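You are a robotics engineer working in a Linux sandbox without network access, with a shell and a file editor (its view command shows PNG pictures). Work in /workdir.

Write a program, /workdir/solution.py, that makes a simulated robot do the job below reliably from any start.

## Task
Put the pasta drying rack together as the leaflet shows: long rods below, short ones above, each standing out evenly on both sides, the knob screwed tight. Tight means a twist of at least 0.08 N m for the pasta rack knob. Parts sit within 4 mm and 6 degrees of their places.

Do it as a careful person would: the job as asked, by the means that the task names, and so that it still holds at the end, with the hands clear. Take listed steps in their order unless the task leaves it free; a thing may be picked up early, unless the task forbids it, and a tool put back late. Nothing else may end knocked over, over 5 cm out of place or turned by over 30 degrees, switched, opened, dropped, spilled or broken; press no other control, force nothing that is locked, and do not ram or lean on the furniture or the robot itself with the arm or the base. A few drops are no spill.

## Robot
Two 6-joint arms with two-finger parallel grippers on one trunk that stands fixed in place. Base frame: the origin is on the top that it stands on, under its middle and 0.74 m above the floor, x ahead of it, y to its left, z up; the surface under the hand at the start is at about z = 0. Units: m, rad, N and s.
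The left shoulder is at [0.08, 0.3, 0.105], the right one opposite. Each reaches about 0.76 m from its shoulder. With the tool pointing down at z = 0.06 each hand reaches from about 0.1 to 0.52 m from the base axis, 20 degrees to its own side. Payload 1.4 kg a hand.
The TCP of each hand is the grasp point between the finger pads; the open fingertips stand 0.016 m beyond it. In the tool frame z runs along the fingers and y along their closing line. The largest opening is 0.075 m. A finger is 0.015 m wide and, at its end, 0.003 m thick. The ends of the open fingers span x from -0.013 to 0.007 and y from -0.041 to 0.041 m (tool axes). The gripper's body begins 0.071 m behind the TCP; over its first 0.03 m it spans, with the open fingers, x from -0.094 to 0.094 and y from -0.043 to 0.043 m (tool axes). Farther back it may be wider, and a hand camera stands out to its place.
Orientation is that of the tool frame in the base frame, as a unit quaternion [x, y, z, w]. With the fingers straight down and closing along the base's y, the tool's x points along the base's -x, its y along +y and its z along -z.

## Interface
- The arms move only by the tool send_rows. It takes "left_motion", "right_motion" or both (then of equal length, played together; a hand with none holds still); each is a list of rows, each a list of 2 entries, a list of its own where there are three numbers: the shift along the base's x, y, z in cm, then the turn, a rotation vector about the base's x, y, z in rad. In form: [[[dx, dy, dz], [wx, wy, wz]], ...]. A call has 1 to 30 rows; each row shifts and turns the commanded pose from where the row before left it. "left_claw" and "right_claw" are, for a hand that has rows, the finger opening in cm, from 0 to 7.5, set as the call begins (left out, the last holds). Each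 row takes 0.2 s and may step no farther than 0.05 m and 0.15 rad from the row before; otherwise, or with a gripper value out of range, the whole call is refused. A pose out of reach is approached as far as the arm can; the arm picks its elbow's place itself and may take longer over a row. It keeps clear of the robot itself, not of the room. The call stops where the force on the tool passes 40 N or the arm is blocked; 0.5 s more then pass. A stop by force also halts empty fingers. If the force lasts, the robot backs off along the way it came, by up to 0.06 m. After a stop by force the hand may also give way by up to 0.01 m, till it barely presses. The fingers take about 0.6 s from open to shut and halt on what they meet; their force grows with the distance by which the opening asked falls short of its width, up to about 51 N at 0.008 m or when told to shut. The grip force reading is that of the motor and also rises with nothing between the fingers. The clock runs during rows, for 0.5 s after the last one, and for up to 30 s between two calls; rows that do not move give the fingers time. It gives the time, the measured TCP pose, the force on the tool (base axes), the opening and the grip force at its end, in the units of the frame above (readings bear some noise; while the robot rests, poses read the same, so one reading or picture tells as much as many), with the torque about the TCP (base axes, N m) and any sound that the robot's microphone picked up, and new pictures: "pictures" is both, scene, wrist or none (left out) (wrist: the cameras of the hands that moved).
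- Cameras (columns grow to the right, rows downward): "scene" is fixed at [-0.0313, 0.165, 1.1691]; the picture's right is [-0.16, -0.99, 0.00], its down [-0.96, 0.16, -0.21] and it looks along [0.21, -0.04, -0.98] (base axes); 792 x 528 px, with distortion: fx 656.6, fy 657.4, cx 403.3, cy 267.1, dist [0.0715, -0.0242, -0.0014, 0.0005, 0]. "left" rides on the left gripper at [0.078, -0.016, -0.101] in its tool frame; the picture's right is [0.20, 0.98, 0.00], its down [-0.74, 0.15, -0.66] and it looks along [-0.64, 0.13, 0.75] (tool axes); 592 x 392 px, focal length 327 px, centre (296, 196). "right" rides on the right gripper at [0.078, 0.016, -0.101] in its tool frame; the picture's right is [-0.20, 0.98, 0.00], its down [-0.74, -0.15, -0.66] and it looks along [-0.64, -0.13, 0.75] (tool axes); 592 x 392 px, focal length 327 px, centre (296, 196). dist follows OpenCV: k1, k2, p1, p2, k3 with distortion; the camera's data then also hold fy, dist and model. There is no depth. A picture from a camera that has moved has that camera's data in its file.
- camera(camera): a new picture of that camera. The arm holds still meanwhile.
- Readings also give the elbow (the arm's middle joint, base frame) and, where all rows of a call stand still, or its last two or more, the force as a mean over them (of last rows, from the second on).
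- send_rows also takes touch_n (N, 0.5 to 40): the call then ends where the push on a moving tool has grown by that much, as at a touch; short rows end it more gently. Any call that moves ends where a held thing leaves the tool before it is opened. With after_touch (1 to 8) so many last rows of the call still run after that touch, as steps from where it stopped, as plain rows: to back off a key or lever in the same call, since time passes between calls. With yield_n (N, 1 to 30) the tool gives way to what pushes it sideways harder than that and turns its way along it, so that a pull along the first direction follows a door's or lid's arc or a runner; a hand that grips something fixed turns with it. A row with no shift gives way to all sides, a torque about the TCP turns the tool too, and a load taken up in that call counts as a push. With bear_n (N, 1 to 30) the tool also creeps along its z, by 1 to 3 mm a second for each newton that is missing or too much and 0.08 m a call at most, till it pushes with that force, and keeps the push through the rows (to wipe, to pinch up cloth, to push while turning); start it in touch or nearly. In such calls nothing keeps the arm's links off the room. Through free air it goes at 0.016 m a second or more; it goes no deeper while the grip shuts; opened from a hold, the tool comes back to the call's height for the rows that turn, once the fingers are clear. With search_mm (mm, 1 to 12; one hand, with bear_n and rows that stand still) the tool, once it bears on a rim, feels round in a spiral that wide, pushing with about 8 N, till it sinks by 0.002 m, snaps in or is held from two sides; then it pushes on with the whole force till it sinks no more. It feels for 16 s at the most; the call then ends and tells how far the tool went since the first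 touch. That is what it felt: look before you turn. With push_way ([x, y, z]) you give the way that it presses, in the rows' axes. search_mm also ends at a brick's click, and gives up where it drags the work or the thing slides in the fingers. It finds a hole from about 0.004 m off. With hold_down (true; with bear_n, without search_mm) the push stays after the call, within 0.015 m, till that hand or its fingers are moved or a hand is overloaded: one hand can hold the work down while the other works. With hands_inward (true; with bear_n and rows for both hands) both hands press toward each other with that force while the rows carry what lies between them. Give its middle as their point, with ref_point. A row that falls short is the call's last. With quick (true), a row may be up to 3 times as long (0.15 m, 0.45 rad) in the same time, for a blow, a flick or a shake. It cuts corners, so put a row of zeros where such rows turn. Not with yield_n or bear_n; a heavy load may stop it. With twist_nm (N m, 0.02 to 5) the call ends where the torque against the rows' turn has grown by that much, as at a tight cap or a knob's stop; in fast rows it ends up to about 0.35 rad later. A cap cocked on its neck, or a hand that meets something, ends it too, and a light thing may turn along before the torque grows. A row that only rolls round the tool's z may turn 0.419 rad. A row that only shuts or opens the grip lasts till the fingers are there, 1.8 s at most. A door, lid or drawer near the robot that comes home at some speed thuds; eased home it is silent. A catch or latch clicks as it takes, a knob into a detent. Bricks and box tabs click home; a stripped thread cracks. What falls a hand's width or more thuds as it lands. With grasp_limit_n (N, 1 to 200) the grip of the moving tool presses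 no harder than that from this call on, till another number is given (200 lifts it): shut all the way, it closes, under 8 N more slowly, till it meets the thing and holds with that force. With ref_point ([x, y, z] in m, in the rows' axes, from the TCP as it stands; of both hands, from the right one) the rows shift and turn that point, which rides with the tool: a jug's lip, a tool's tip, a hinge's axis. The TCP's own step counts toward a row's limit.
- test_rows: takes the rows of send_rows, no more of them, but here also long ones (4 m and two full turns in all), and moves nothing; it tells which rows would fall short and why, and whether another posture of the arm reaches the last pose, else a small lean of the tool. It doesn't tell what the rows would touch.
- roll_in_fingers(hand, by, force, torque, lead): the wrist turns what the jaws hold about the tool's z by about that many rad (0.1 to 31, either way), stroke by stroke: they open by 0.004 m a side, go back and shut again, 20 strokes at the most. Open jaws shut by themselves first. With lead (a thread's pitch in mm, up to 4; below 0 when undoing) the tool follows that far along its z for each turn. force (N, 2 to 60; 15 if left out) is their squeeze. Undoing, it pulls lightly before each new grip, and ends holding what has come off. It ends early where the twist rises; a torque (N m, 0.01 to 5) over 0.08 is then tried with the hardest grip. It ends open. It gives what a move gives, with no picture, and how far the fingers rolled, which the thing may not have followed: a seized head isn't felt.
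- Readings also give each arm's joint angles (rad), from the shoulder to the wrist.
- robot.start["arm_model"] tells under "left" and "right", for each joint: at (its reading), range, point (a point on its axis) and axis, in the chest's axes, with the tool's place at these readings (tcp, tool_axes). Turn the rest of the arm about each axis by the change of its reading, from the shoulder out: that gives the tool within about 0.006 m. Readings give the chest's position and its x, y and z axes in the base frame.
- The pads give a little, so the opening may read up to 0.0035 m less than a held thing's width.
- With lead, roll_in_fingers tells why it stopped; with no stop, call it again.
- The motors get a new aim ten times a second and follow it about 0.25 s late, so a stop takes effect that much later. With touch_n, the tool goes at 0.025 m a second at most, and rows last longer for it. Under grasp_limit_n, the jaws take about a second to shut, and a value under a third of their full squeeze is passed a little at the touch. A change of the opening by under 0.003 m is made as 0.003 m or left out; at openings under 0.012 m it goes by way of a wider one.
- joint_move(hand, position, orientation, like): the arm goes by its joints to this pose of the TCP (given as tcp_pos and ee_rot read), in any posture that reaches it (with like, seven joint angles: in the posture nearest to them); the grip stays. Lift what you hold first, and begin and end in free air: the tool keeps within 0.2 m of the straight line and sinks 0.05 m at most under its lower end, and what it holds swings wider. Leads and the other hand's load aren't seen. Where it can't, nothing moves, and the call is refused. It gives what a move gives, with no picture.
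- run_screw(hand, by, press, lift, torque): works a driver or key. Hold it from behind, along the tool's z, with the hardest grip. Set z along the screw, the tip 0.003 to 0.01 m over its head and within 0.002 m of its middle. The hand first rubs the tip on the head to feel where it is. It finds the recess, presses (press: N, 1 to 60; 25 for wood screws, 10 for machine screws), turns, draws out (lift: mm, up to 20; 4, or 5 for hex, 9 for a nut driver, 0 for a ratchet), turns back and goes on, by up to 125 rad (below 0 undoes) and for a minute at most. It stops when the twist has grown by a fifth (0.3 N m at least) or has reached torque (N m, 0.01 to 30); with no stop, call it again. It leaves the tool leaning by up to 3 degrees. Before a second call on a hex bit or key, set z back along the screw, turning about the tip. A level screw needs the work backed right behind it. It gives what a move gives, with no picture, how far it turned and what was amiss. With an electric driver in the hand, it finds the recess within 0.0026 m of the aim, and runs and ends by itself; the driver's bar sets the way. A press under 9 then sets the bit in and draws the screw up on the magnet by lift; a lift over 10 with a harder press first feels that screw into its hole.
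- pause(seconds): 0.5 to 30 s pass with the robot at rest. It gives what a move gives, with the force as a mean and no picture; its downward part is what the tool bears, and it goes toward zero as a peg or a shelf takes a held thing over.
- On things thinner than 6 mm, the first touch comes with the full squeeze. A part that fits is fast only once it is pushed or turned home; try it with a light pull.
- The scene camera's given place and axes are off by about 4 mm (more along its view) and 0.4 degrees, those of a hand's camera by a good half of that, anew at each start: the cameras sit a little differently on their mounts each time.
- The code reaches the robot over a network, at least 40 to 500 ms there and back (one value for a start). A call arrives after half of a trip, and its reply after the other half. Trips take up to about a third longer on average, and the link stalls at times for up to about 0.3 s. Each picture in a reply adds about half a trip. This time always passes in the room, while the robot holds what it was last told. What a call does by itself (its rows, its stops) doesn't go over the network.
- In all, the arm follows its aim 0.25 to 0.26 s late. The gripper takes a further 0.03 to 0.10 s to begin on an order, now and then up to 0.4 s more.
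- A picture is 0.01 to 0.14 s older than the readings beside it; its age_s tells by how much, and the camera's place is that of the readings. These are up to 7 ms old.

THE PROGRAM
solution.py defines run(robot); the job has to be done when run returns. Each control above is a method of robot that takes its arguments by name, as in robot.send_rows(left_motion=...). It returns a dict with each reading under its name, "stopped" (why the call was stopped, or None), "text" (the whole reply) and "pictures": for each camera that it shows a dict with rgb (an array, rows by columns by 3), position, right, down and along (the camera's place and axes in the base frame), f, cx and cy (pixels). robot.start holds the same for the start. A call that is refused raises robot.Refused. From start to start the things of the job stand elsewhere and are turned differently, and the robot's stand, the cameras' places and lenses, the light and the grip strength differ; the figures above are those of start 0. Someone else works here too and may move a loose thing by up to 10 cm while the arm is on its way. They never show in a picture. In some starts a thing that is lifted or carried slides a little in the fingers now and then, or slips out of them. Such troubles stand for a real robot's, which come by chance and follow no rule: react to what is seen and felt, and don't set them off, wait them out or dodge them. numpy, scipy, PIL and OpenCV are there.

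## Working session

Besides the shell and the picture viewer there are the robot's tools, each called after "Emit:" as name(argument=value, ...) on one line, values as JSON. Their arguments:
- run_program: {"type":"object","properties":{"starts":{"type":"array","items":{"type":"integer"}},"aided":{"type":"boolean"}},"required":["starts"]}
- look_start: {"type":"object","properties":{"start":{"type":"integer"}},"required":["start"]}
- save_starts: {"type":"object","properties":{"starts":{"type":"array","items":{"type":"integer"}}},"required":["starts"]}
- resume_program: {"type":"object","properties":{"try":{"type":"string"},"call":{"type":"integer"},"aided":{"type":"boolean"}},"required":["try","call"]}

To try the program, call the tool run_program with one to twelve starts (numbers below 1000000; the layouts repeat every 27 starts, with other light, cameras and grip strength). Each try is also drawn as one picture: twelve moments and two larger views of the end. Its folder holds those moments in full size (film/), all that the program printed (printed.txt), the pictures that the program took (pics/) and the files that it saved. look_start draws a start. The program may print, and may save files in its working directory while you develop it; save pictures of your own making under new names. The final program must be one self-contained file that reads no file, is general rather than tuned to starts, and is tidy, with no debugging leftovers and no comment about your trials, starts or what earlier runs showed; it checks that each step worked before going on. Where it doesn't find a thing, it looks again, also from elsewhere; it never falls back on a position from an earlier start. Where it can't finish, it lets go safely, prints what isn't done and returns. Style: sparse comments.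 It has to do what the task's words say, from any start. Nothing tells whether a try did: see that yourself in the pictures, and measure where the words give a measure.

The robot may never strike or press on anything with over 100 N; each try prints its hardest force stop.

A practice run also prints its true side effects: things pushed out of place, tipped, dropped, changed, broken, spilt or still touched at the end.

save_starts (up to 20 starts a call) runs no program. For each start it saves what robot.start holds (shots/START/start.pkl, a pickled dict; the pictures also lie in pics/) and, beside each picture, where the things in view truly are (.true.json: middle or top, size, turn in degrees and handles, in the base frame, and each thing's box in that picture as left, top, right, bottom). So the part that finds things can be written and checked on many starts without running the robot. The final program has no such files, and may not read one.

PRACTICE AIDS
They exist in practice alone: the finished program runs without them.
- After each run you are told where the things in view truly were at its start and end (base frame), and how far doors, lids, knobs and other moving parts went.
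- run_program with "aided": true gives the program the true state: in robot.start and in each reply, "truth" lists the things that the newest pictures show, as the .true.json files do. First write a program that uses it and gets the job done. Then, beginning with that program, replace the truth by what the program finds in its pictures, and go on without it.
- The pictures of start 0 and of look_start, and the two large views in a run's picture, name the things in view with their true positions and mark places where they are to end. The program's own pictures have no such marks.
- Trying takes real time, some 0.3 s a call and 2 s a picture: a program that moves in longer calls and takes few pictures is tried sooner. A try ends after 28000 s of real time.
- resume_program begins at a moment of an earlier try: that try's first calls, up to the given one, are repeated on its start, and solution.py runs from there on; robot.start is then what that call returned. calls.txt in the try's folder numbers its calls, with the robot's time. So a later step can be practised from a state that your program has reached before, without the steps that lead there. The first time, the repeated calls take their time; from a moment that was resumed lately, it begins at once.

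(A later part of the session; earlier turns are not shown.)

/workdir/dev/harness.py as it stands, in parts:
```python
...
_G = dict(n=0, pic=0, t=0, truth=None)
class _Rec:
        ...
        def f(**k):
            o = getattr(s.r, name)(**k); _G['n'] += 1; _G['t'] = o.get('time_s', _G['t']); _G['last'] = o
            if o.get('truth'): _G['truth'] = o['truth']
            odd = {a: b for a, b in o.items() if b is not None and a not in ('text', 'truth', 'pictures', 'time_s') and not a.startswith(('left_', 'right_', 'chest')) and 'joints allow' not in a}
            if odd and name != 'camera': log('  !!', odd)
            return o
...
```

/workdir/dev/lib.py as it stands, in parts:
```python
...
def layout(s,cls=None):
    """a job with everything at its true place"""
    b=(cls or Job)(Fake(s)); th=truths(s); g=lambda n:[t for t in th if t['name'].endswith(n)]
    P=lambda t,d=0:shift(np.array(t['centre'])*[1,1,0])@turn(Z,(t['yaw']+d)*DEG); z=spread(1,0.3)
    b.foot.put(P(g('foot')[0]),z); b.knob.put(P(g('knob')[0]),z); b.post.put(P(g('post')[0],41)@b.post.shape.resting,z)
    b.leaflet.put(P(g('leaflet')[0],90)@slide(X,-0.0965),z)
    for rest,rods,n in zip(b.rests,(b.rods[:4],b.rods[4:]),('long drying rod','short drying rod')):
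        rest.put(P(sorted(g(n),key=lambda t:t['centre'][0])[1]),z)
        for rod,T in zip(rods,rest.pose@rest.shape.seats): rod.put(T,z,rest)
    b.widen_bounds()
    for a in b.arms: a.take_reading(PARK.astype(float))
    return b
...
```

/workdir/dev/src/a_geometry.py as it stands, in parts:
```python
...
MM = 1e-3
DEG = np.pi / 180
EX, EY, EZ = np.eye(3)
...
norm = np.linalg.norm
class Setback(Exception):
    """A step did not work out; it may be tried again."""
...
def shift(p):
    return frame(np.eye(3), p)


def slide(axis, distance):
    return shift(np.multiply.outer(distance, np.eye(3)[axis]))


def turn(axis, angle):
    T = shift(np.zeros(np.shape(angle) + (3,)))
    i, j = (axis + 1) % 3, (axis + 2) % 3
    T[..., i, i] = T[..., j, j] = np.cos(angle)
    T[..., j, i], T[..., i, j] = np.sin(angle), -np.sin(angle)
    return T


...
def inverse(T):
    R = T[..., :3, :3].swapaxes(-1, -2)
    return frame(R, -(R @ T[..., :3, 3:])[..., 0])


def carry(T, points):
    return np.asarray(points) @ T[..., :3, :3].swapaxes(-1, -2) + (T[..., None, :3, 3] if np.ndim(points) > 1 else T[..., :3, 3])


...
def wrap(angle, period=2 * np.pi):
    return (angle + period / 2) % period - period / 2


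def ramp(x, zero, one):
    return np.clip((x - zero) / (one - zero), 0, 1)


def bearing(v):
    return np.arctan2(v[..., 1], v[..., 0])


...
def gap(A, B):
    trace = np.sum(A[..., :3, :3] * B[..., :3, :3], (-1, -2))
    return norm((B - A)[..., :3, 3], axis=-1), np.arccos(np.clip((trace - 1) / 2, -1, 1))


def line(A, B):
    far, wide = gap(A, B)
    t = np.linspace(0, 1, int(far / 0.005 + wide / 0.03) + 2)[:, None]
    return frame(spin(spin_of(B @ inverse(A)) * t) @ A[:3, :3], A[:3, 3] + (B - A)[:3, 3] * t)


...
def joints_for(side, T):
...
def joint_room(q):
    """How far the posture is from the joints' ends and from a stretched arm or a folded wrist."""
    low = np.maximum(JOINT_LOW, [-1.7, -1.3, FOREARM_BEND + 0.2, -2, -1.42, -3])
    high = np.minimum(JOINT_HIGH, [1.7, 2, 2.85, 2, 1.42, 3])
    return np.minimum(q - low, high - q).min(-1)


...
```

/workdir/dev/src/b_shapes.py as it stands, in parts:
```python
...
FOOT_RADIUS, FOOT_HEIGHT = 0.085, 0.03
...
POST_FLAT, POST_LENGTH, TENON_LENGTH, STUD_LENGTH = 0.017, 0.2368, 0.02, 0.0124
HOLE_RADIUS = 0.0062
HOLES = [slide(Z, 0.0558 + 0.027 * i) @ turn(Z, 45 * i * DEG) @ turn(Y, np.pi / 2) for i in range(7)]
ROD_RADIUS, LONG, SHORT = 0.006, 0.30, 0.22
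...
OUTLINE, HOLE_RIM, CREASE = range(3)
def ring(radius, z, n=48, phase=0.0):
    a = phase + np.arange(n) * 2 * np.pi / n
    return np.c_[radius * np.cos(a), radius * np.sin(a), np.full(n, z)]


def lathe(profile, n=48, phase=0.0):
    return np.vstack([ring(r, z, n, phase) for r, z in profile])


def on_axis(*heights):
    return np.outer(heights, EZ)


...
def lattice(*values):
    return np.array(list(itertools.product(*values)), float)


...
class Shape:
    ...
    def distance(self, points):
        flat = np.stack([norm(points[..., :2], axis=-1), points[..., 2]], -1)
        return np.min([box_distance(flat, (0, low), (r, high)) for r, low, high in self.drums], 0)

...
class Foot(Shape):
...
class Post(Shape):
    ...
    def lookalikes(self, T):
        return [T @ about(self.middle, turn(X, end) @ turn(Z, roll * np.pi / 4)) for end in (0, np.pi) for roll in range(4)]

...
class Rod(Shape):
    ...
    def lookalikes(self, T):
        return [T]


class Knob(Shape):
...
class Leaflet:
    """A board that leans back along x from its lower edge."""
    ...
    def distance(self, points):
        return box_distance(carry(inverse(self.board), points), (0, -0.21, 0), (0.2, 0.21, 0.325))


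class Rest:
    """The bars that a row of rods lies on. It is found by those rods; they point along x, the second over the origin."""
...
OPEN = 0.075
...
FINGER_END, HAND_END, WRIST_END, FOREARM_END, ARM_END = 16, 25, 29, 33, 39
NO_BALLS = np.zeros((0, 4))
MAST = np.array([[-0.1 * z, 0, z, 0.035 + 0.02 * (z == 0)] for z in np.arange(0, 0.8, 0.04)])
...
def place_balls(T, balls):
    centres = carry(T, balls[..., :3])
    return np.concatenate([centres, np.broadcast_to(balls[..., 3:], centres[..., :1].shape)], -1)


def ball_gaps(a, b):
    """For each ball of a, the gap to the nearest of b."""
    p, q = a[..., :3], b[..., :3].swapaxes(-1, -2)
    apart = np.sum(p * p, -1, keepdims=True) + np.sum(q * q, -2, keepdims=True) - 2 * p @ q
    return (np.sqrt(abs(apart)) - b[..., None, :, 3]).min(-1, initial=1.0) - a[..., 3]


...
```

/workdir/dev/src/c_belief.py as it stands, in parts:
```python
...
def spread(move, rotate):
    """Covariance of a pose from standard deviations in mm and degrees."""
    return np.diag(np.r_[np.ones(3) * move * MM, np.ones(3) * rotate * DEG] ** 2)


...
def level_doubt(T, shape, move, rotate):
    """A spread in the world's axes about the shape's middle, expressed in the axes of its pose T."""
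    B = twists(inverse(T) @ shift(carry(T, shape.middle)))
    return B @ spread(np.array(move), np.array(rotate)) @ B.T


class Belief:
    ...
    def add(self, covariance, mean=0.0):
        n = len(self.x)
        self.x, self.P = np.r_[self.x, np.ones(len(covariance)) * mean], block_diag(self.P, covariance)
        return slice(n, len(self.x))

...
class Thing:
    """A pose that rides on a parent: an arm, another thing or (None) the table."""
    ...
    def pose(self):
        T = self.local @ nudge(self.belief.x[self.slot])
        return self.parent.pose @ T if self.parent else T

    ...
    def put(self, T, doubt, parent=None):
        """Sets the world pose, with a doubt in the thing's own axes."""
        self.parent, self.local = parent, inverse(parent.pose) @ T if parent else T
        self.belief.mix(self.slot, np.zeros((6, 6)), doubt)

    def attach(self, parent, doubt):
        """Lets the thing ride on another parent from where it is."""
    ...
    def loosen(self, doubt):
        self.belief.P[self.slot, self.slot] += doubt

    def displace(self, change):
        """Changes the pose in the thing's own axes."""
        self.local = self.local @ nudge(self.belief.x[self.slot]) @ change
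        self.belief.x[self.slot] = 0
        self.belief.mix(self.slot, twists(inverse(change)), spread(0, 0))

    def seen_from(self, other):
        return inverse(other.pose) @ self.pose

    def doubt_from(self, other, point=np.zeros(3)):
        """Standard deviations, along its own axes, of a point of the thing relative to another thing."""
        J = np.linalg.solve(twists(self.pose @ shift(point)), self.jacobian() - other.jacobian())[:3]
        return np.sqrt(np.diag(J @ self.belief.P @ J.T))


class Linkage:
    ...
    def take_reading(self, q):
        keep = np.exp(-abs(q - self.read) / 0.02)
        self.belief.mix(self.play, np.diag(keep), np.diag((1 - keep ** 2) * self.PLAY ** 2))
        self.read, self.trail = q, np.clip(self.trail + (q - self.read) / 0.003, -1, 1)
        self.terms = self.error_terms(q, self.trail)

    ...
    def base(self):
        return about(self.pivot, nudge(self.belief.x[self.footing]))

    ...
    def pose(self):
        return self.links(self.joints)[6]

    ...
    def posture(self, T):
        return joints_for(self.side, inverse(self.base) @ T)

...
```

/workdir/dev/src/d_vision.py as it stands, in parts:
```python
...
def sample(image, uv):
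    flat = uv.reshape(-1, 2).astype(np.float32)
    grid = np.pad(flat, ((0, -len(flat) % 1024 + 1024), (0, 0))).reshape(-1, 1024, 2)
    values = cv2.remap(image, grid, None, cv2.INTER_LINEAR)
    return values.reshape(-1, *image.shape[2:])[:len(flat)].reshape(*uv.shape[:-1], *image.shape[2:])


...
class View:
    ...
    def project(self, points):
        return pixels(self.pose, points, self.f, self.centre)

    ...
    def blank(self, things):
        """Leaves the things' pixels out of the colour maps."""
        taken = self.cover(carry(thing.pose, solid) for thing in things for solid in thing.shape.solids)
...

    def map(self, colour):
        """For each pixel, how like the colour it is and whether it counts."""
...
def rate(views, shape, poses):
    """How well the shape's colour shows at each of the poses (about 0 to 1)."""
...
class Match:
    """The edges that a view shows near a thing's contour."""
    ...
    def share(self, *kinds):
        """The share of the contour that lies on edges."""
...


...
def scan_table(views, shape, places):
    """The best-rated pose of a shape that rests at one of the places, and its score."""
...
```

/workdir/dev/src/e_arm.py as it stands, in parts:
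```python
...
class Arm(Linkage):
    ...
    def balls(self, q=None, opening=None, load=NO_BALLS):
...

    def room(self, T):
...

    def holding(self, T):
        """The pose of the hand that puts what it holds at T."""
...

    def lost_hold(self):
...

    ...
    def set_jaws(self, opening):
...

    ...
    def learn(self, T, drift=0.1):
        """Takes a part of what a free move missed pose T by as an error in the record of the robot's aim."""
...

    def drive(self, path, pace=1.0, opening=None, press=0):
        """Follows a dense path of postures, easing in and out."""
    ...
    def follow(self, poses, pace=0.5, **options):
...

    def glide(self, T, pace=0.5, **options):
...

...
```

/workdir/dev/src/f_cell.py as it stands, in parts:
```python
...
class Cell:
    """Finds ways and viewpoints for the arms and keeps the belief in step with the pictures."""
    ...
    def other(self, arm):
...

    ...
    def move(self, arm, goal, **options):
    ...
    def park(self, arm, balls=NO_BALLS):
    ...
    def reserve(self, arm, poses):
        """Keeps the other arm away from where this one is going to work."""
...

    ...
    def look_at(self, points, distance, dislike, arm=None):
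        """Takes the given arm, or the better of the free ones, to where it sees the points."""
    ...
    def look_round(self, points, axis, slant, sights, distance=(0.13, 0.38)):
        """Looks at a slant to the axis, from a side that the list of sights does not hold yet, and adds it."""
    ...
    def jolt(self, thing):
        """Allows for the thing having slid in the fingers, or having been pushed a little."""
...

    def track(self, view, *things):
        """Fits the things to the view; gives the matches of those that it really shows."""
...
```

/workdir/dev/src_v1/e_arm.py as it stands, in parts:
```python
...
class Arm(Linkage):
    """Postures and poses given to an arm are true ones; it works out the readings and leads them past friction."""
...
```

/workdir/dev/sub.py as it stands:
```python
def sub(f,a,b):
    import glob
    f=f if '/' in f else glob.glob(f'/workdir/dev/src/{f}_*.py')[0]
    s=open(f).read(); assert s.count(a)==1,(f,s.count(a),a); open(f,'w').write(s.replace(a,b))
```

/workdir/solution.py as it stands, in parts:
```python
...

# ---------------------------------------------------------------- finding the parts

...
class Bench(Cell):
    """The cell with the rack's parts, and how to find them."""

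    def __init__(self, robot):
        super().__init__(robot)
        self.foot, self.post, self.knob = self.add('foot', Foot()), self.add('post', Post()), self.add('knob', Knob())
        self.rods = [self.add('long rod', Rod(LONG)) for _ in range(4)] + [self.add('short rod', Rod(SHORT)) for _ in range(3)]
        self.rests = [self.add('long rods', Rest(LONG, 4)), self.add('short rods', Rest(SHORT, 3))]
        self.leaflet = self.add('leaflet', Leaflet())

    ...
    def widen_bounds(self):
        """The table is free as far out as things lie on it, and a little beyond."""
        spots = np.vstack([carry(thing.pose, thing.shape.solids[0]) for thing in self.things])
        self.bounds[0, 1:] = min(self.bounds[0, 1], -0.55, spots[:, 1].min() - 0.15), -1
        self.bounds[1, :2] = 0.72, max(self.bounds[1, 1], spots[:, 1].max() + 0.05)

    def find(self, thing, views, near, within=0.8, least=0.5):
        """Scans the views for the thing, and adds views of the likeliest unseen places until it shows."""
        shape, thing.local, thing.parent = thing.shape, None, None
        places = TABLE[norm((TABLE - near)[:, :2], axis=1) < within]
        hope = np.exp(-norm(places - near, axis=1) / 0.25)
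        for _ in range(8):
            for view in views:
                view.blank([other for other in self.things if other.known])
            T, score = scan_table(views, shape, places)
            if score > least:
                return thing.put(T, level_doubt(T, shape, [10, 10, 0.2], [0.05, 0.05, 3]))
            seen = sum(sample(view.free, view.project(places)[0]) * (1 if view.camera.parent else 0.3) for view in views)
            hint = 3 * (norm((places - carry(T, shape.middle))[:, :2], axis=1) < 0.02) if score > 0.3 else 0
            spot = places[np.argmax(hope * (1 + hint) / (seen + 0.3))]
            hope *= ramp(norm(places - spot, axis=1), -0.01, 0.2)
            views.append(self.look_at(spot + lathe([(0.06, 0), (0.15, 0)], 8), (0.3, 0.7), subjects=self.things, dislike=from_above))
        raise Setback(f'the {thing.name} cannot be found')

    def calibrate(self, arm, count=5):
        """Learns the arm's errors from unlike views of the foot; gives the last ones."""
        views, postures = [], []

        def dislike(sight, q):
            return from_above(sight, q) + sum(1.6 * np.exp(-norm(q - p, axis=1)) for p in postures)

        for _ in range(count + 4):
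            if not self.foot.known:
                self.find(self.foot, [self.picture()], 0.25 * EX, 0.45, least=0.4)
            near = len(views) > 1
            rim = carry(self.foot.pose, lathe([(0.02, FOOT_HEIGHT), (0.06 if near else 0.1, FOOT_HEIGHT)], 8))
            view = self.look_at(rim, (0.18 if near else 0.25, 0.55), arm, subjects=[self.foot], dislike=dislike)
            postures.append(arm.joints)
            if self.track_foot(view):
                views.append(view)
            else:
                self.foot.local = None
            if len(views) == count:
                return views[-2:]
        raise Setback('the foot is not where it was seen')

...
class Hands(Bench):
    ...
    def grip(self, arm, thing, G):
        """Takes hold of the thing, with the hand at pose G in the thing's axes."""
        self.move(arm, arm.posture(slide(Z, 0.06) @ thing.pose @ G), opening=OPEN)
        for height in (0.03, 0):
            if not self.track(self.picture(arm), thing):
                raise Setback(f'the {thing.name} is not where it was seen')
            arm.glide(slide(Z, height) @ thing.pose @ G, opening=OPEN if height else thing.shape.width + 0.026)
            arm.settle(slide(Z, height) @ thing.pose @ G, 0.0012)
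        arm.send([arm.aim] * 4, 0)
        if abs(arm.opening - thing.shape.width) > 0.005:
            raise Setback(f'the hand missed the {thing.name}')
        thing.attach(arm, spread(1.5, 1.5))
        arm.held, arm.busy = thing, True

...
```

```bash
cd /workdir; cat > dev/src/g_survey.py <<'E'
# ---------------------------------------------------------------- finding the parts

TABLE = lattice(np.arange(0, 0.72, 0.006), np.arange(-0.8, 0.8, 0.006), [0])


def from_above(sight, _):
    return 2 * ramp(sight[:, 2], 0.8, 0.3)


class Bench(Cell):
    """The cell with the rack's parts, and how to find them."""

    def __init__(self, robot):
        super().__init__(robot)
        self.foot, self.post, self.knob = self.add('foot', Foot()), self.add('post', Post()), self.add('knob', Knob())
        long, short = Rod(LONG), Rod(SHORT)
        self.rods = [self.add('long rod', long) for _ in range(4)] + [self.add('short rod', short) for _ in range(3)]
        self.rests = [self.add('long rods', Rest(LONG, 4)), self.add('short rods', Rest(SHORT, 3))]
        self.leaflet = self.add('leaflet', Leaflet())
        self.rack, self.unsure = [self.foot], {self.post, self.knob}

    def survey(self):
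        scenes = [self.picture()]
        for arm in self.arms:
            if self.foot.known:
                self.park(arm)
            else:
                arm.glide(shift([-0.08, 0, 0.03]) @ arm.pose, 1)
                arm.drive(np.linspace(arm.joints, PARKS[0], 20))
        scenes.append(self.picture())
        self.find(self.foot, scenes[:], 0.25 * EX, 0.45, least=0.4)
        views = scenes + [view for arm in self.arms for view in self.study_rack(5, arm)[-2:]]
        self.track(self.picture(), self.foot)
        for view in scenes:
            view.pose = self.scene_camera.pose
        middle = self.foot.pose[:3, 3]
        self.find(self.leaflet, views, middle + [0.25, 0.25, 0], least=0.62)
        for rest, rods, side in zip(self.rests, (self.rods[:4], self.rods[4:]), (1, -1)):
            self.find(rest, views, middle + 0.3 * side * EY)
            for rod, T in zip(rods, rest.pose @ rest.shape.seats):
                rod.put(T, level_doubt(T, rod.shape, [2, 2, 0.3], [0.1, 0.1, 0.4]), rest)
        self.find(self.post, views, middle + [0.2, -0.25, 0])
        self.find(self.knob, views, middle - 0.35 * EY)
        self.widen_bounds()

    def widen_bounds(self):
        """The table is free as far out as things lie on it, and a little beyond."""
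        spots = np.vstack([carry(thing.pose, thing.shape.solids[0]) for thing in self.things])
        self.bounds[0, 1:] = min(self.bounds[0, 1], -0.55, spots[:, 1].min() - 0.15), -1
        self.bounds[1, :2] = 0.72, max(self.bounds[1, 1], spots[:, 1].max() + 0.05)

    def find(self, thing, views, near, within=0.8, least=0.5):
        """Scans the views for the thing, and adds views of the likeliest unseen places until it shows."""
        shape = thing.shape
        family = self.rack if thing is self.foot else [other for other in self.things if thing in (other, other.parent)]
        places = TABLE[norm((TABLE - near)[:, :2], axis=1) < within]
        hope = np.exp(-norm(places - near, axis=1) / 0.25)
        for _ in range(10):
            for view in views:
                view.blank([other for other in self.things if other.known and other not in family])
            T, score = scan_table(views, shape, places)
            if score > least:
                return thing.put(T, level_doubt(T, shape, [10, 10, 0.2], [0.05, 0.05, 3]))
            seen = sum(sample(view.free, view.project(places)[0]) * (1 if view.camera.parent else 0.3) for view in views)
            hint = 3 * (norm((places - carry(T, shape.middle))[:, :2], axis=1) < 0.02) if score > 0.3 else 0
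            spot = places[np.argmax(hope * (1 + hint) / (seen + 0.3))]
            hope *= ramp(norm(places - spot, axis=1), -0.01, 0.2)
            views.append(self.look_at(spot + lathe([(0.06, 0), (0.15, 0)], 8), (0.3, 0.7), from_above))
        raise Setback(f'the {thing.name} cannot be found')

    def search(self, thing, **how):
        """Finds a thing that is not where it was."""
        near, views = carry(thing.pose, thing.shape.middle) * [1, 1, 0], [self.picture()]
        for arm in self.arms:
            if not arm.busy:
                self.park(arm)
        self.find(thing, views + [self.picture()], near, **how)

    def study_rack(self, count, arm=None):
        """Fits the rack, and with it the arms' errors, to so many unlike views; gives them."""
        views, postures = [], []

        def dislike(sight, q):
            slant = from_above(sight, q) if len(self.rack) == 1 else 2 * abs(sight[:, 2] - 0.5)
            return slant + sum(1.6 * np.exp(-norm(q - p, axis=1)) for p in postures)

        for _ in range(count + 4):
            near = len(views) > 1
            profile = [(0.02, FOOT_HEIGHT), (0.06 if near else 0.1, FOOT_HEIGHT)] + [(0.02, 0.12), (0.02, 0.22)] * (len(self.rack) > 1)
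            view = self.look_at(carry(self.foot.pose, lathe(profile, 8)), (0.18 if near else 0.25, 0.55), dislike, arm)
            postures.append(view.camera.parent.joints)
            if self.track_rack(view):
                views.append(view)
            else:
                self.search(self.foot, within=0.3, least=0.4)
            if len(views) == count:
                self.unsure.discard(self.foot)
                return views
        raise Setback('the foot is not where it was seen')

    def track_rack(self, view):
        """Fits the rack to the view, however it has been turned; gives the matches."""
        before, foot = self.belief.state, self.foot
        if not self.track(view, *self.rack[:2]):
            foot.loosen(spread([25, 25, 0], 0))
            before = self.belief.state
            if not self.track(view, *self.rack[:2]):
                return {}
        rods, scores = [rod for rod in self.rods if rod in self.rack], []
        for _ in range(60):
            holes = Match(view, self.rack[:2][-1], self.rack, 2).share(HOLE_RIM)
            scores.append(np.mean([holes] + [rate([view], rod.shape, rod.pose) for rod in rods]))
            foot.displace(turn(Z, 3 * DEG))
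        self.belief.state = before
        if max(scores) > 1.2 * scores[0] + 0.08:
            foot.displace(turn(Z, wrap(3 * DEG * np.argmax(scores), np.pi)))
            foot.loosen(spread([2, 2, 0], [0, 0, 6]))
        return self.track(view, *self.rack)

    def locate(self, thing):
        if thing not in self.unsure:
            return
        if thing is self.foot:
            self.study_rack(2)
        elif not self.study(thing):
            self.search(thing)
            if not self.study(thing):
                raise Setback(f'it is not clear how the {thing.name} lies')
        self.unsure.discard(thing)

    def study(self, thing):
        """Looks at a loose part from unlike sides until two views agree on how it lies."""
        shape, sights, seen = thing.shape, [], False
        for _ in range(5):
            points = carry(thing.pose, np.vstack(shape.balls[:, None, :3] + 0.015 * np.vstack([np.eye(3), -np.eye(3)])))
            view = self.look_round(points, EZ, 0.6 if thing is self.knob else 0.8, sights, (0.16, 0.45))
            before, local, parent = self.belief.state, thing.local, thing.parent

            def merit(T):
                self.belief.state, thing.local, thing.parent = before, local, parent
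                if T is not None:
                    thing.put(T, level_doubt(T, shape, [12, 12, 8], 4))
                match = self.track(view, thing).get(thing)
                if not match:
                    return 0
                return match.share(OUTLINE) + match.share(HOLE_RIM) + rate([view], shape, thing.pose) + 0.06 * (T is None)

            best = max([None] * seen + shape.lookalikes(thing.pose), key=merit)
            if merit(best):
                if best is None:
                    return True
                seen = True
            elif not seen:
                break
        return False


E
cat > dev/src/h_hands.py <<'E'
# ---------------------------------------------------------------- handling the parts

Plan = namedtuple('Plan', 'score arm hold symmetry way')
NO_PLAN = Plan(0, None, None, None, None)
RUN_UP, LIFT = 0.055, 0.06


def lowering(T):
    return slide(Z, np.array([LIFT, 0.002])) @ T


class Planner(Bench):
    """Chooses arms and holds, and what to move first where none will do."""

    def reach(self, arm, shape, holds, stages, touch=None):
        """For each hold, the ease of its worst stage under the best of the shape's symmetries, and that symmetry.

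        A stage is a pose of the part, how far the hand stands back from it, and the obstacles.
        With things that it may touch, the part counts as a load.
        """
        G = shape.symmetries[:, None] @ holds
        hands = np.array([T @ G @ slide(Z, -back) for T, back, _ in stages])
        load = place_balls(inverse(G), NO_BALLS if touch is None else shape.balls)
        how = dict(opening=shape.jaws[0], touch=touch or (), strangers=self.other(arm).balls()[ARM_END - 2:])
        ease = arm.room(hands).min(0)
        for hand, (_, _, obstacles) in zip(hands, stages):
            able = ease > 0
            ease[able] = np.minimum(ease[able], self.ease(arm, hand[able], obstacles, load[able], **how))
        return ease.max(0), shape.symmetries[ease.argmax(0)]

    def plan_carry(self, thing, T, ways, rack_move=np.eye(4)):
        """The best way to pick the thing up at T and lead it along one of the ways."""
        shape, obstacles, plans = thing.shape, self.obstacles(thing, rack_move=rack_move), [NO_PLAN]
        for arm in self.arms:
            pick, first = self.reach(arm, shape, shape.holds, [(T, 0, obstacles), (T, RUN_UP, obstacles), (lowering(T)[0], 0, obstacles)])
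            able = np.flatnonzero(pick > 0)
            for way in ways if len(able) else ():
                lead, last = self.reach(arm, shape, shape.holds[able], [(rack_move @ W, 0, obstacles) for W in way], self.rack)
                scores = np.minimum(1.3 * pick[able], lead) * (1 - shape.costs[able])
                i = scores.argmax()
                plans.append(Plan(scores[i], arm, shape.holds[able[i]], first[able[i]], way @ last[i]))
        return max(plans, key=lambda plan: plan.score)

    def plan_guide(self, thing, way, whole_rack=False):
        """The best way to take hold of a part of the rack and guide it along a way."""
        shape, plans = thing.shape, [NO_PLAN]
        stages = [(T, 0, self.obstacles(thing, rack_move=T @ inverse(way[0]) if whole_rack else np.eye(4)))
                  for T in way[np.linspace(0, len(way) - 1, 5).astype(int)]]
        for arm in self.arms:
            ease, first = self.reach(arm, shape, shape.holds, stages + [(thing.pose, RUN_UP, stages[0][2])])
            i = np.argmax(ease * (1 - shape.costs))
            plans.append(Plan(ease[i] * (1 - shape.costs[i]), arm, shape.holds[i], first[i], way @ first[i]))
        return max(plans, key=lambda plan: plan.score)

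    def elbow_room(self, balls, *without):
        """The least gap from the balls to the robot's fixed parts and to the things."""
        fixed = np.vstack([MAST] + [arm.balls()[ARM_END - 2:] for arm in self.arms])
        gaps = [thing.shape.distance(carry(inverse(T), balls[..., :3])) - balls[..., 3] for thing, T in self.obstacles(*without).items()]
        return np.min(gaps + [ball_gaps(balls, fixed)], (0, -1))

    def rack_fits(self, T):
        """Whether a whole rack could turn on the spot with its foot at T."""
        sweep = np.c_[lathe([(LONG / 2, 0.085), (LONG / 2, 0.125)], 32), np.full(64, ROD_RADIUS)]
        return self.elbow_room(place_balls(T, sweep), *self.rack) > 0.015

    def rack_moves(self):
        """Ways to shift and turn the rack on the table, each with its effort."""
        steps = lattice(np.arange(-3, 5) * 0.03, np.arange(-3, 4) * 0.03, np.arange(-3, 4) * 25 * DEG)
        ends = shift(steps * [1, 1, 0]) @ self.foot.pose @ turn(Z, steps[:, 2])
        rim = np.c_[ring(FOOT_RADIUS - 0.01, 0.015, 40), np.full(40, 0.01)]
        gaps = [self.elbow_room(place_balls(shift(steps * [s, s, 0]) @ self.foot.pose, rim), *self.rack) for s in (0, 0.3, 0.6, 1)]
        free = (np.min(gaps, 0) > np.minimum(gaps[0] - 0.001, 0.015)) & self.rack_fits(ends)
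        efforts = 12 * norm(steps[:, :2], axis=1) + 0.5 * abs(steps[:, 2])
        return list(zip(efforts[free], ends[free] @ inverse(self.foot.pose)))

    def free_spots(self, thing, count):
        shape, n = thing.shape, 3000
        spots = (shift(self.dice.uniform((0.1, -0.4, 0), (0.55, 0.4, 0), (n, 3))) @ turn(Z, self.dice.uniform(0, 2 * np.pi, n))
                 @ self.dice.choice(shape.restings, n))
        return spots[self.elbow_room(place_balls(spots, shape.balls), thing) > 0.03][:count]

    def plan_change(self, thing, ways, least):
        """A move of the rack, or else of the thing, after which a carry would score over least: handle and plan."""
        handle, moves, spots = self.rack[:2][-1], self.rack_moves(), [thing.pose, *self.free_spots(thing, 100)]

        @cache
        def drag(i):
            return self.plan_guide(handle, line(handle.pose, moves[i][1] @ handle.pose), True)

        @cache
        def relay(j):
            return self.plan_carry(thing, thing.pose, [lowering(spots[j])])

        options = [(effort + self.dice.uniform(0, 1.5) * effort, i, 0) for i, (effort, _) in enumerate(moves) if effort]
        options += [(1.2 + j / 50 + effort * self.dice.uniform(1, 40), i, j) for i, (effort, _) in enumerate(moves) for j in range(1, len(spots))]
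        best = least, None, NO_PLAN
        for tried, (_, i, j) in enumerate(sorted(options)[:300]):
            score = self.plan_carry(thing, spots[j], ways, moves[i][1]).score
            if score > best[0] and j:
                score = min(score, 3 * relay(j).score)
            if score > best[0] and moves[i][0]:
                score = min(score, 3 * drag(i).score)
            if score > best[0]:
                best = (score, handle, drag(i)) if moves[i][0] else (score, thing, relay(j))
            if best[1] and best[0] > 0.55 - tried / 400:
                break
        return best[1:]


class Hands(Planner):
    """Taking hold of parts, showing them to the cameras and letting them go."""

    def take(self, thing, plan):
        arm, (wide, tight) = plan.arm, thing.shape.jaws
        thing.displace(plan.symmetry)
        for rider in self.things:
            if rider.parent is thing:
                rider.local = inverse(plan.symmetry) @ rider.local

        def hand(back):
            return thing.pose @ plan.hold @ slide(Z, -back)

        self.reserve(arm, [hand(0), hand(RUN_UP), *(plan.way @ plan.hold if thing in self.rack else lowering(hand(0)))])
        self.move(arm, arm.posture(hand(RUN_UP)), opening=OPEN)
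        for back, opening in ((0.028, OPEN), (0, wide)):
            view = self.picture(arm)
            if not (self.track_rack(view) if thing in self.rack else self.track(view, thing)):
                raise Setback(f'the {thing.name} is not where it was seen')
            arm.busy = True
            if not back:
                arm.set_jaws(opening)
            arm.glide(hand(back), 0.3)
            if back:
                arm.settle(hand(back), 0.0015, arm.pose[:3, 2])
        arm.set_jaws(tight)
        if not tight and abs(arm.opening - thing.shape.width) > 0.005:
            raise Setback(f'the hand missed the {thing.name}')

    def lift(self, thing, plan):
        arm = plan.arm
        self.take(thing, plan)
        thing.attach(arm, spread(1.5, 1.5))
        arm.held = thing
        arm.glide(slide(Z, LIFT) @ arm.pose, 0.4)
        thing.loosen(spread(1, 1.5))
        self.track(self.picture(arm), thing)

    def release(self, arm, onto=None):
        """Opens the hand and draws it back the freest way."""
        thing, arm.held = arm.held, None
        if thing:
            thing.attach(onto, spread(2, 2))
        in_socket = self.foot.shape.distance(carry(inverse(self.foot.pose) @ arm.pose, 0.012 * EZ)) == 0
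        arm.set_jaws(0 if in_socket else min(arm.opening + 0.028, OPEN))
        leans = np.array([0, 20, -20, 40, -40, 60, -60][:1 if in_socket else 7]) * DEG
        hands = arm.pose @ shift(np.array([0.015, 0.03, 0.045])[:, None, None] * -turn(Y, leans)[:, :3, 2])
        ease = self.ease(arm, hands, self.obstacles(), touch=(), strangers=self.other(arm).balls()).min(0)
        arm.busy, arm.claim = False, NO_BALLS
        arm.glide(hands[-1, np.argmax(ease - 0.2 * abs(leans))], 0.4)

    def lay_down(self, arm, spot):
        thing = arm.held
        self.reserve(arm, arm.holding(lowering(spot)))
        self.move(arm, arm.posture(arm.holding(lowering(spot)[0])))
        self.track(self.picture(arm), thing)
        arm.glide(arm.holding(slide(Z, -0.002) @ spot), 0.3)
        self.release(arm)
        self.unsure.add(thing)

    def guide(self, thing, plan, press=0):
        """Takes hold of a part of the rack, moves it as the plan's way does and lets go."""
        change, arm = inverse(plan.way[0]) @ plan.way, plan.arm
        self.take(thing, plan)
        arm.follow(thing.pose @ change @ inverse(thing.seen_from(arm)), 0.3, press=press)
        if thing is self.rack[:2][-1] and not press:
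            end = thing.pose @ change[-1] @ self.foot.seen_from(thing)
            self.foot.put(shift(end[:3, 3] * [1, 1, 0]) @ turn(Z, bearing(end[:3, 0])), spread([6, 6, 0.2], [0.05, 0.05, 6]))
            self.unsure.add(self.foot)
        else:
            thing.displace(change[-1])
        self.release(arm)

    def fetch(self, thing, base, ways):
        """Lifts the thing in a hold that can lead it along one of the ways on the base; gives the arm and that way."""
        for changes_left in range(4, -1, -1):
            self.locate(self.foot)
            self.locate(thing)
            plan = self.plan_carry(thing, thing.pose, base.pose @ ways)
            score = plan.score * (base is not self.foot or self.rack_fits(self.foot.pose))
            if score > 0.25 or not changes_left:
                break
            handle, change = self.plan_change(thing, base.pose @ ways, 1.5 * score)
            if handle is thing:
                self.lift(thing, change)
                self.lay_down(change.arm, change.way[-1])
            elif handle:
                self.guide(handle, change)
            else:
                break
        if not plan.score:
            raise Setback(f'no hand can bring the {thing.name} to its place')
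        way = inverse(base.pose) @ plan.way
        self.lift(thing, plan)
        return plan.arm, way


E
cat > dev/src/i_job.py <<'E'
# ---------------------------------------------------------------- the job

class Joint:
    """A held part that goes along its z (sense +1 or -1) into its place on a base; depth 0 is where they first meet."""

    def __init__(self, arm, base, mouth, sense, tip):
        self.arm, self.thing, self.base, self.mouth, self.sense, self.tip = arm, arm.held, base, mouth, sense, tip * EZ

    @property
    def onward(self):
        return self.sense * (self.base.pose @ self.mouth)[:3, 2]

    def hand(self, depth, change=np.eye(4)):
        return self.arm.holding(self.base.pose @ self.mouth @ slide(Z, self.sense * depth) @ change)

    def progress(self):
        """How deep the part's tip is, and how far off the line."""
        off = carry(inverse(self.mouth) @ self.thing.seen_from(self.base), self.tip) - self.tip
        return self.sense * off[2], norm(off[:2])

    def settle(self, depth, within):
        self.arm.settle(self.hand(depth), within, self.onward, carry(self.thing.seen_from(self.arm), self.tip))


class Job(Hands):
    def __init__(self, robot):
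        super().__init__(robot)
        self.at_hand = None

    def glance(self, joint, view):
        """Fits the held part and the rack to the view; tells whether both sides of the joint showed."""
        seen = self.track(view, joint.thing, *self.rack)
        return joint.thing in seen and joint.base in seen

    def present(self, joint, stroke, slant, within):
        """Lines the held part up just short of its place, as seen from unlike sides."""
        arm, thing, sights, good = joint.arm, joint.thing, [], 0
        self.reserve(arm, joint.hand(np.linspace(-0.025, stroke, 6)))
        self.move(arm, arm.posture(joint.hand(-0.025)))
        thing.loosen(spread(0.5, 1))
        self.glance(joint, self.picture(arm))
        for _ in range(6):
            mouth = carry(joint.base.pose @ joint.mouth, joint.tip)
            points = np.vstack([mouth - np.outer([0.004, 0.008, 0.015, 0.025, 0.04, 0.07], joint.onward),
                                mouth + lattice([-0.015, 0.015], [-0.015, 0.015], [-0.02, 0.02])[::2], mouth + on_axis(-0.04, 0.04)])
            if self.glance(joint, self.look_round(points, -joint.onward, slant, sights)):
                good += 1
                joint.settle(-0.007, 0.002)
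                if good > 1 and thing.doubt_from(joint.base, joint.tip)[:2].max() < within + 0.0004:
                    self.glance(joint, self.picture(self.other(arm)))
                    self.glance(joint, self.picture(arm))
                    return joint.settle(-0.004, within)
            elif len(sights) > good + 2:
                break
        raise Setback(f'the {thing.name} cannot be seen at its place')

    def enter(self, joint, stroke, slant):
        """Lowers the held part until it has found its way in, feeling round where it catches."""
        arm, round_trip = joint.arm, np.linspace(0, 4 * np.pi, 40)
        for _ in range(3):
            self.present(joint, stroke, slant, 0.0005)
            arm.glide(joint.hand(0.007), 0.08)
            for radius in (0.0015, 0.003, None):
                if joint.progress()[0] > 0.003:
                    joint.thing.loosen(spread(1, 1))
                    self.glance(joint, self.picture(self.other(arm)))
                    depth, off = joint.progress()
                    if depth > 0.003 and off < 0.003:
                        return
                if radius:
                    wiggle = shift(radius * np.c_[np.cos(round_trip), np.sin(round_trip), 0 * round_trip])
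                    arm.follow(joint.hand(0.009, wiggle @ turn(Z, 10 * radius * np.sin(2.5 * round_trip))), 0.06)
                    arm.glide(joint.hand(0.009), 0.06)
            arm.glide(joint.hand(-0.025), 0.3)
        raise Setback(f'the {joint.thing.name} does not go in')

    def leave(self, joint, place, doubt):
        """Lets go of a part that is in its joint, and takes it to be near its place on the base."""
        self.rack.append(joint.thing)
        joint.arm.held = None
        self.foot.loosen(spread([1.5, 1.5, 0], [0, 0, 1.5]))
        joint.thing.put(joint.base.pose @ place, doubt, joint.base)
        self.release(joint.arm)

    def measure(self, thing, points, axis, slant):
        """Looks at a part of the rack until its place along its own axis is sure; one that does not show is loose."""
        sights, good = [], 0
        thing.loosen(spread([0, 0, 3], 0))
        while len(sights) < good + 3:
            good += thing in self.track_rack(self.look_round(carry(thing.pose, points), axis, slant, sights, (0.16, 0.5)))
            if good > 3 or good > 1 and thing.doubt_from(thing.parent)[2] < 0.0007:
                return
        self.rack.remove(thing)
        thing.attach(None, spread(0, 0))
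        raise Setback(f'the {thing.name} is not in its place')

    def fit_post(self):
        post, foot, seat = self.post, self.foot, slide(Z, FOOT_HEIGHT)
        self.at_hand = post
        if post not in self.rack:
            arm, way = self.fetch(post, foot, seat @ slide(Z, np.array([[0.045, 0.02, 0]])))
            joint = Joint(arm, foot, way[-1] @ slide(Z, TENON_LENGTH), -1, -TENON_LENGTH)
            self.enter(joint, TENON_LENGTH, 0.5)
            try:
                arm.glide(joint.hand(TENON_LENGTH), 0.15, press=4)
                arm.glide(joint.hand(TENON_LENGTH), press=22)
            finally:
                self.leave(joint, way[-1], spread([0.3, 0.3, 0], 0.6))
        self.measure(post, lathe([(0.05, 0), (0.01, 0.06), (0.01, 0.15)], 6), EZ, 0.4)
        height = post.seen_from(foot)[2, 3] - FOOT_HEIGHT
        if height > 0.002:
            self.correct(post, -height, press=26)

    def correct(self, thing, by, press=0):
        """Slides a part of the rack along its axis; it then has to be measured again."""
        plan = self.plan_guide(thing, thing.pose @ slide(Z, np.linspace(0, by, 20)))
        if plan.score:
            self.guide(thing, plan, press)
        raise Setback(f'the {thing.name} was {abs(by) / MM:.0f} mm off its place')

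    def fit_rod(self, level):
        post, hole = self.post, HOLES[level]
        if len(self.rack) < level + 3:
            self.thread_rod(level)
        rod = self.at_hand = self.rack[level + 2]
        ends = on_axis(*np.array([-1.1, -1, -0.9, 0, 0.9, 1, 1.1]) * rod.shape.half)
        self.measure(rod, ends, rod.pose[:3, 2], 0)
        off = carry(post.seen_from(rod), hole[:3, 3])[2]
        if abs(off) > 0.0022:
            self.correct(rod, off)

    def thread_rod(self, level):
        post, shape = self.post, self.rods[level].shape
        stroke = shape.half + POST_FLAT
        ways = HOLES[level] @ turn(X, np.array([[0], [np.pi]])) @ slide(Z, np.linspace(-stroke - 0.025, 0, 5))
        self.locate(self.foot)
        loose = [rod for rod in self.rods if rod.shape is shape and rod not in self.rack]
        for rod in loose:
            self.locate(rod)
        rod = self.at_hand = max(loose, key=lambda rod: self.plan_carry(rod, rod.pose, post.pose @ ways).score + 20 * rod.pose[2, 3])
        arm, way = self.fetch(rod, post, ways)
        joint = Joint(arm, post, way[-1] @ slide(Z, -stroke), 1, shape.half)
        for _ in range(3):
            self.present(joint, stroke, 0.3, 0.0008)
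            arm.glide(joint.hand(0.016), 0.08)
            if self.has_entered(joint):
                break
            arm.glide(joint.hand(-0.025), 0.2)
            self.jolt(post)
        else:
            raise Setback(f'the {rod.name} does not go in')
        try:
            arm.glide(joint.hand(0.045), 0.1)
            arm.glide(joint.hand(stroke), 0.2)
            short = stroke - joint.progress()[0]
            if abs(short) > 0.001:
                arm.glide(joint.hand(stroke + np.clip(short, -0.005, 0.005)), 0.1)
        finally:
            self.leave(joint, joint.mouth @ slide(Z, joint.progress()[0]), spread([0.4, 0.4, 0], 1))

    def has_entered(self, joint):
        """Whether the rod's tip is inside the post, rather than pushing it away."""
        before = self.belief.state
        self.foot.loosen(spread([5, 5, 1], 1.5))
        joint.thing.loosen(spread([1, 1, 3], 1))
        seen = [self.glance(joint, self.picture(arm)) for arm in (self.other(joint.arm), joint.arm)]
        depth, off = joint.progress()
        self.belief.state = before
        return any(seen) and depth > 0.008 and off < 0.003

    def fit_knob(self):
        knob = self.at_hand = self.knob
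        if knob not in self.rack:
            self.start_knob()
        self.measure(knob, lathe([(0.016, z) for z in (-0.06, -0.02, 0, 0.03)], 4), EZ, 0.2)
        plans = [self.plan_guide(knob, knob.pose @ turn(Z, np.linspace(half, -half, 31) * DEG)) for half in (60, 52, 45, 38, 30, 20)]
        plan = next((plan for plan in plans if plan.score > 0.2), plans[-1])
        if not plan.score:
            raise Setback('no hand can turn the knob')
        self.tighten(plan)

    def start_knob(self):
        """Sets the knob on the stud and turns it until the thread has taken it."""
        top = POST_LENGTH + STUD_LENGTH
        way = slide(Z, top - np.array([-0.025, THREAD_DEPTH, THREAD_DEPTH, THREAD_DEPTH])) @ turn(Z, np.array([0, 0, -30, -60]) * DEG)
        arm, way = self.fetch(self.knob, self.post, way[None])
        joint = Joint(arm, self.post, way[0] @ slide(Z, -0.025), -1, 0)
        self.enter(joint, THREAD_DEPTH, 0.1)
        try:
            hands = joint.hand(THREAD_DEPTH + 0.001, turn(Z, np.arange(0, -120, -3) * DEG))
            hands = hands[:max(20, np.cumprod(self.ease(arm, hands, self.obstacles(), touch=self.rack) > 0).sum())]
            self.reserve(arm, hands[::4])
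            arm.follow(hands, 0.4, press=2)
        finally:
            self.leave(joint, slide(Z, top - THREAD_DEPTH), spread([0.3, 0.3, 0], 1))

    def tighten(self, plan):
        """Turns the knob stroke by stroke. It is tight once it drags the rack round, pressed on the table as that is."""
        knob, arm = self.knob, plan.arm
        stroke = inverse(plan.way[len(plan.way) // 2]) @ plan.way @ plan.hold
        self.reserve(arm, plan.way[::3] @ plan.hold)
        self.park(self.other(arm), place_balls(self.foot.pose, np.array([[0, 0, z, LONG / 2] for z in (0.08, 0.16, 0.22)])))
        self.take(knob, plan)
        heading, dragged = turn(Z, bearing(knob.pose[:3, 0])), 0

        def hands():
            return shift(knob.pose[:3, 3]) @ heading @ stroke

        for count in range(int(9 * 2 * np.pi / gap(stroke[0], stroke[-1])[1])):
            before = self.foot.pose
            arm.follow(hands()[0 if count else len(stroke) // 2:], 0.9, press=3)
            arm.set_jaws(0.05)
            self.foot.loosen(spread([1, 1, 0], [0, 0, 1]))
            knob.loosen(spread([0, 0, 0.3], 0))
            if self.post not in self.track_rack(self.picture(arm)):
                raise Setback('the rack is not where it was seen')
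            turned = gap(before, self.foot.pose)[1]
            dragged = dragged + turned if turned > 5 * DEG else 0
            if dragged > 15 * DEG and knob.seen_from(self.post)[2, 3] < POST_LENGTH + 0.002:
                return self.release(arm)
            arm.follow(hands()[::-1], 1.2)
            arm.learn(hands()[0])
            arm.set_jaws(0)
        raise Setback('the knob does not get tight')

    def recover(self):
        """Frees the hands after a setback, and doubts what they were working on."""
        self.unsure |= {self.foot, self.at_hand} - {None, *self.rack[1:]}
        for arm in self.arms:
            thing, arm.held = arm.held, None
            if thing:
                arm.set_jaws(0)
                arm.held = thing
            if arm.lost_hold():
                fallen = shift(carry(thing.pose, thing.shape.middle) * [1, 1, 0]) @ turn(Z, bearing(thing.pose[:3, 2]))
                thing.put(fallen @ thing.shape.restings[0], spread(10, 3))
                arm.held, arm.busy, arm.claim = None, False, NO_BALLS
            elif thing:
                self.lay_aside(arm)
            elif arm.busy:
                self.release(arm)

    def lay_aside(self, arm):
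        thing, obstacles = arm.held, self.obstacles()
        self.jolt(thing)
        self.track(self.picture(arm), thing)
        spots = np.concatenate(self.free_spots(thing, 200)[:, None] @ thing.shape.symmetries)
        ease = np.minimum(*(self.ease(arm, arm.holding(slide(Z, height) @ spots), obstacles, touch=()) for height in (LIFT, 0.008)))
        self.lay_down(arm, spots[ease.argmax()])

    def attempt(self, step, *arguments, tries=8):
        for left in range(tries - 1, -1, -1):
            try:
                if left < tries - 1:
                    self.recover()
                return step(*arguments)
            except Setback as setback:
                if not left:
                    raise
                print(f'{setback}; trying again')


def run(robot):
    job = Job(robot)
    steps = [('finding the parts', job.survey), ('the post', job.fit_post)]
    steps += [(f'rod {level + 1}', job.fit_rod, level) for level in range(len(HOLES))] + [('the knob', job.fit_knob)]
    for i, (_, *step) in enumerate(steps):
        try:
            job.attempt(*step)
        except Setback as setback:
            print(f"Not done ({setback}): {', '.join(name for name, *_ in steps[i:])}.")
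            return
E
python - <<'E'
exec(open('/workdir/dev/sub.py').read())
sub('b','HOLE_RADIUS = 0.0062\n','THREAD_DEPTH = 0.008  # the knob slides so far down the stud before it has to be turned\nHOLE_RADIUS = 0.0062\n')
sub('/workdir/dev/lib.py','b.post.shape.resting,z','b.post.shape.restings[0],z')
sub('/workdir/dev/lib.py','PARK.astype(float)','PARKS[0].copy()')
E
cat > dev/dry.py <<'E'
exec(open('/workdir/dev/lib.py').read())
Arm.FRICTION=Arm.LOAD_FRICTION=Arm.DROOP=np.zeros(6); Arm.STIFFNESS=np.ones(6)*1e9
EV=[]
def send(s,aims,opening=None):
    s.take_reading(joints_for(s.side,aims[-1])); s.aim=aims[-1]; _G['t']+=0.2*len(aims)+0.8
    if opening is not None:
        s.opening=opening
        if opening==0:
            t=min([t for t in s.cell.things if isinstance(t.shape,Shape)],key=lambda t:t.shape.distance(carry(inverse(t.pose)@s.pose,0.006*EZ))); s.opening=t.shape.width
Arm.send=send; Arm.learn=lambda *a:None
class V:
    def __init__(s,c): s.camera=c; s.pose=c.pose
def picture(s,arm=None): _G['pic']+=1; return V(arm.camera if arm else s.scene_camera)
Cell.picture=picture
Cell.track=lambda s,v,*t:{x:1 for x in t}
Bench.track_rack=lambda s,v:{x:1 for x in s.rack}
Bench.study=lambda s,t:True
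Thing.doubt_from=lambda *a:np.zeros(3)
def tighten(s,plan):
    EV.append(f'orbit{gap(plan.way[0],plan.way[-1])[1]/DEG:.0f}{plan.arm.name[0]}'); s.park(s.other(plan.arm)); s.take(s.knob,plan); s.release(plan.arm)
Job.tighten=tighten
_lift,_guide,_lay=Hands.lift,Hands.guide,Hands.lay_down
def lift(s,t,p): EV.append(f'{t.name[0]}{p.arm.name[0].upper()}{p.score*100:.0f}'); _lift(s,t,p)
def guide(s,t,p,press=0): g=gap(p.way[0],p.way[-1]); EV.append(f'<{t.name[0]} {g[0]*100:.0f}cm {g[1]/DEG:.0f}>'); _guide(s,t,p,press)
def lay(s,a,T): EV.append('LAY'); _lay(s,a,T)
Hands.lift,Hands.guide,Hands.lay_down=lift,guide,lay
for n in map(int,sys.argv[1:]):
    b=layout(n); EV.clear(); t0=time.time(); _G['t']=_G['pic']=0
    b.post.displace(turn(Z,int(os.environ.get('ROLL',0))*np.pi/4))
    def att(f,*a):
        for k in range(3):
            try:
                if k: b.recover()
                return f(*a)
            except Setback as e:
                EV.append(f'!!{e} @{_tb.extract_tb(e.__traceback__)[-3].name}/{_tb.extract_tb(e.__traceback__)[-2].name}!!')
        raise Setback
    try:
        att(b.fit_post)
        for i in range(7): att(b.fit_rod,i)
        att(b.fit_knob)
    except Setback: EV.append('FAILED')
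    print(n,' '.join(EV),f"| sim {_G['t']:.0f} pics {_G['pic']} cpu {time.time()-t0:.0f}",flush=True)
E
python dev/dry.py 18 2
```

```text
18 pR84 lL66 <p 0cm 25> lL61 lL84 lL84 sR79 sL76 sR76 kR54 LAY kL16 orbit104l | sim 637 pics 116 cpu 30
2 pR31 lR32 lL65 lL87 lL82 sR79 sR81 sR27 kR16 orbit104l | sim 585 pics 108 cpu 23
```

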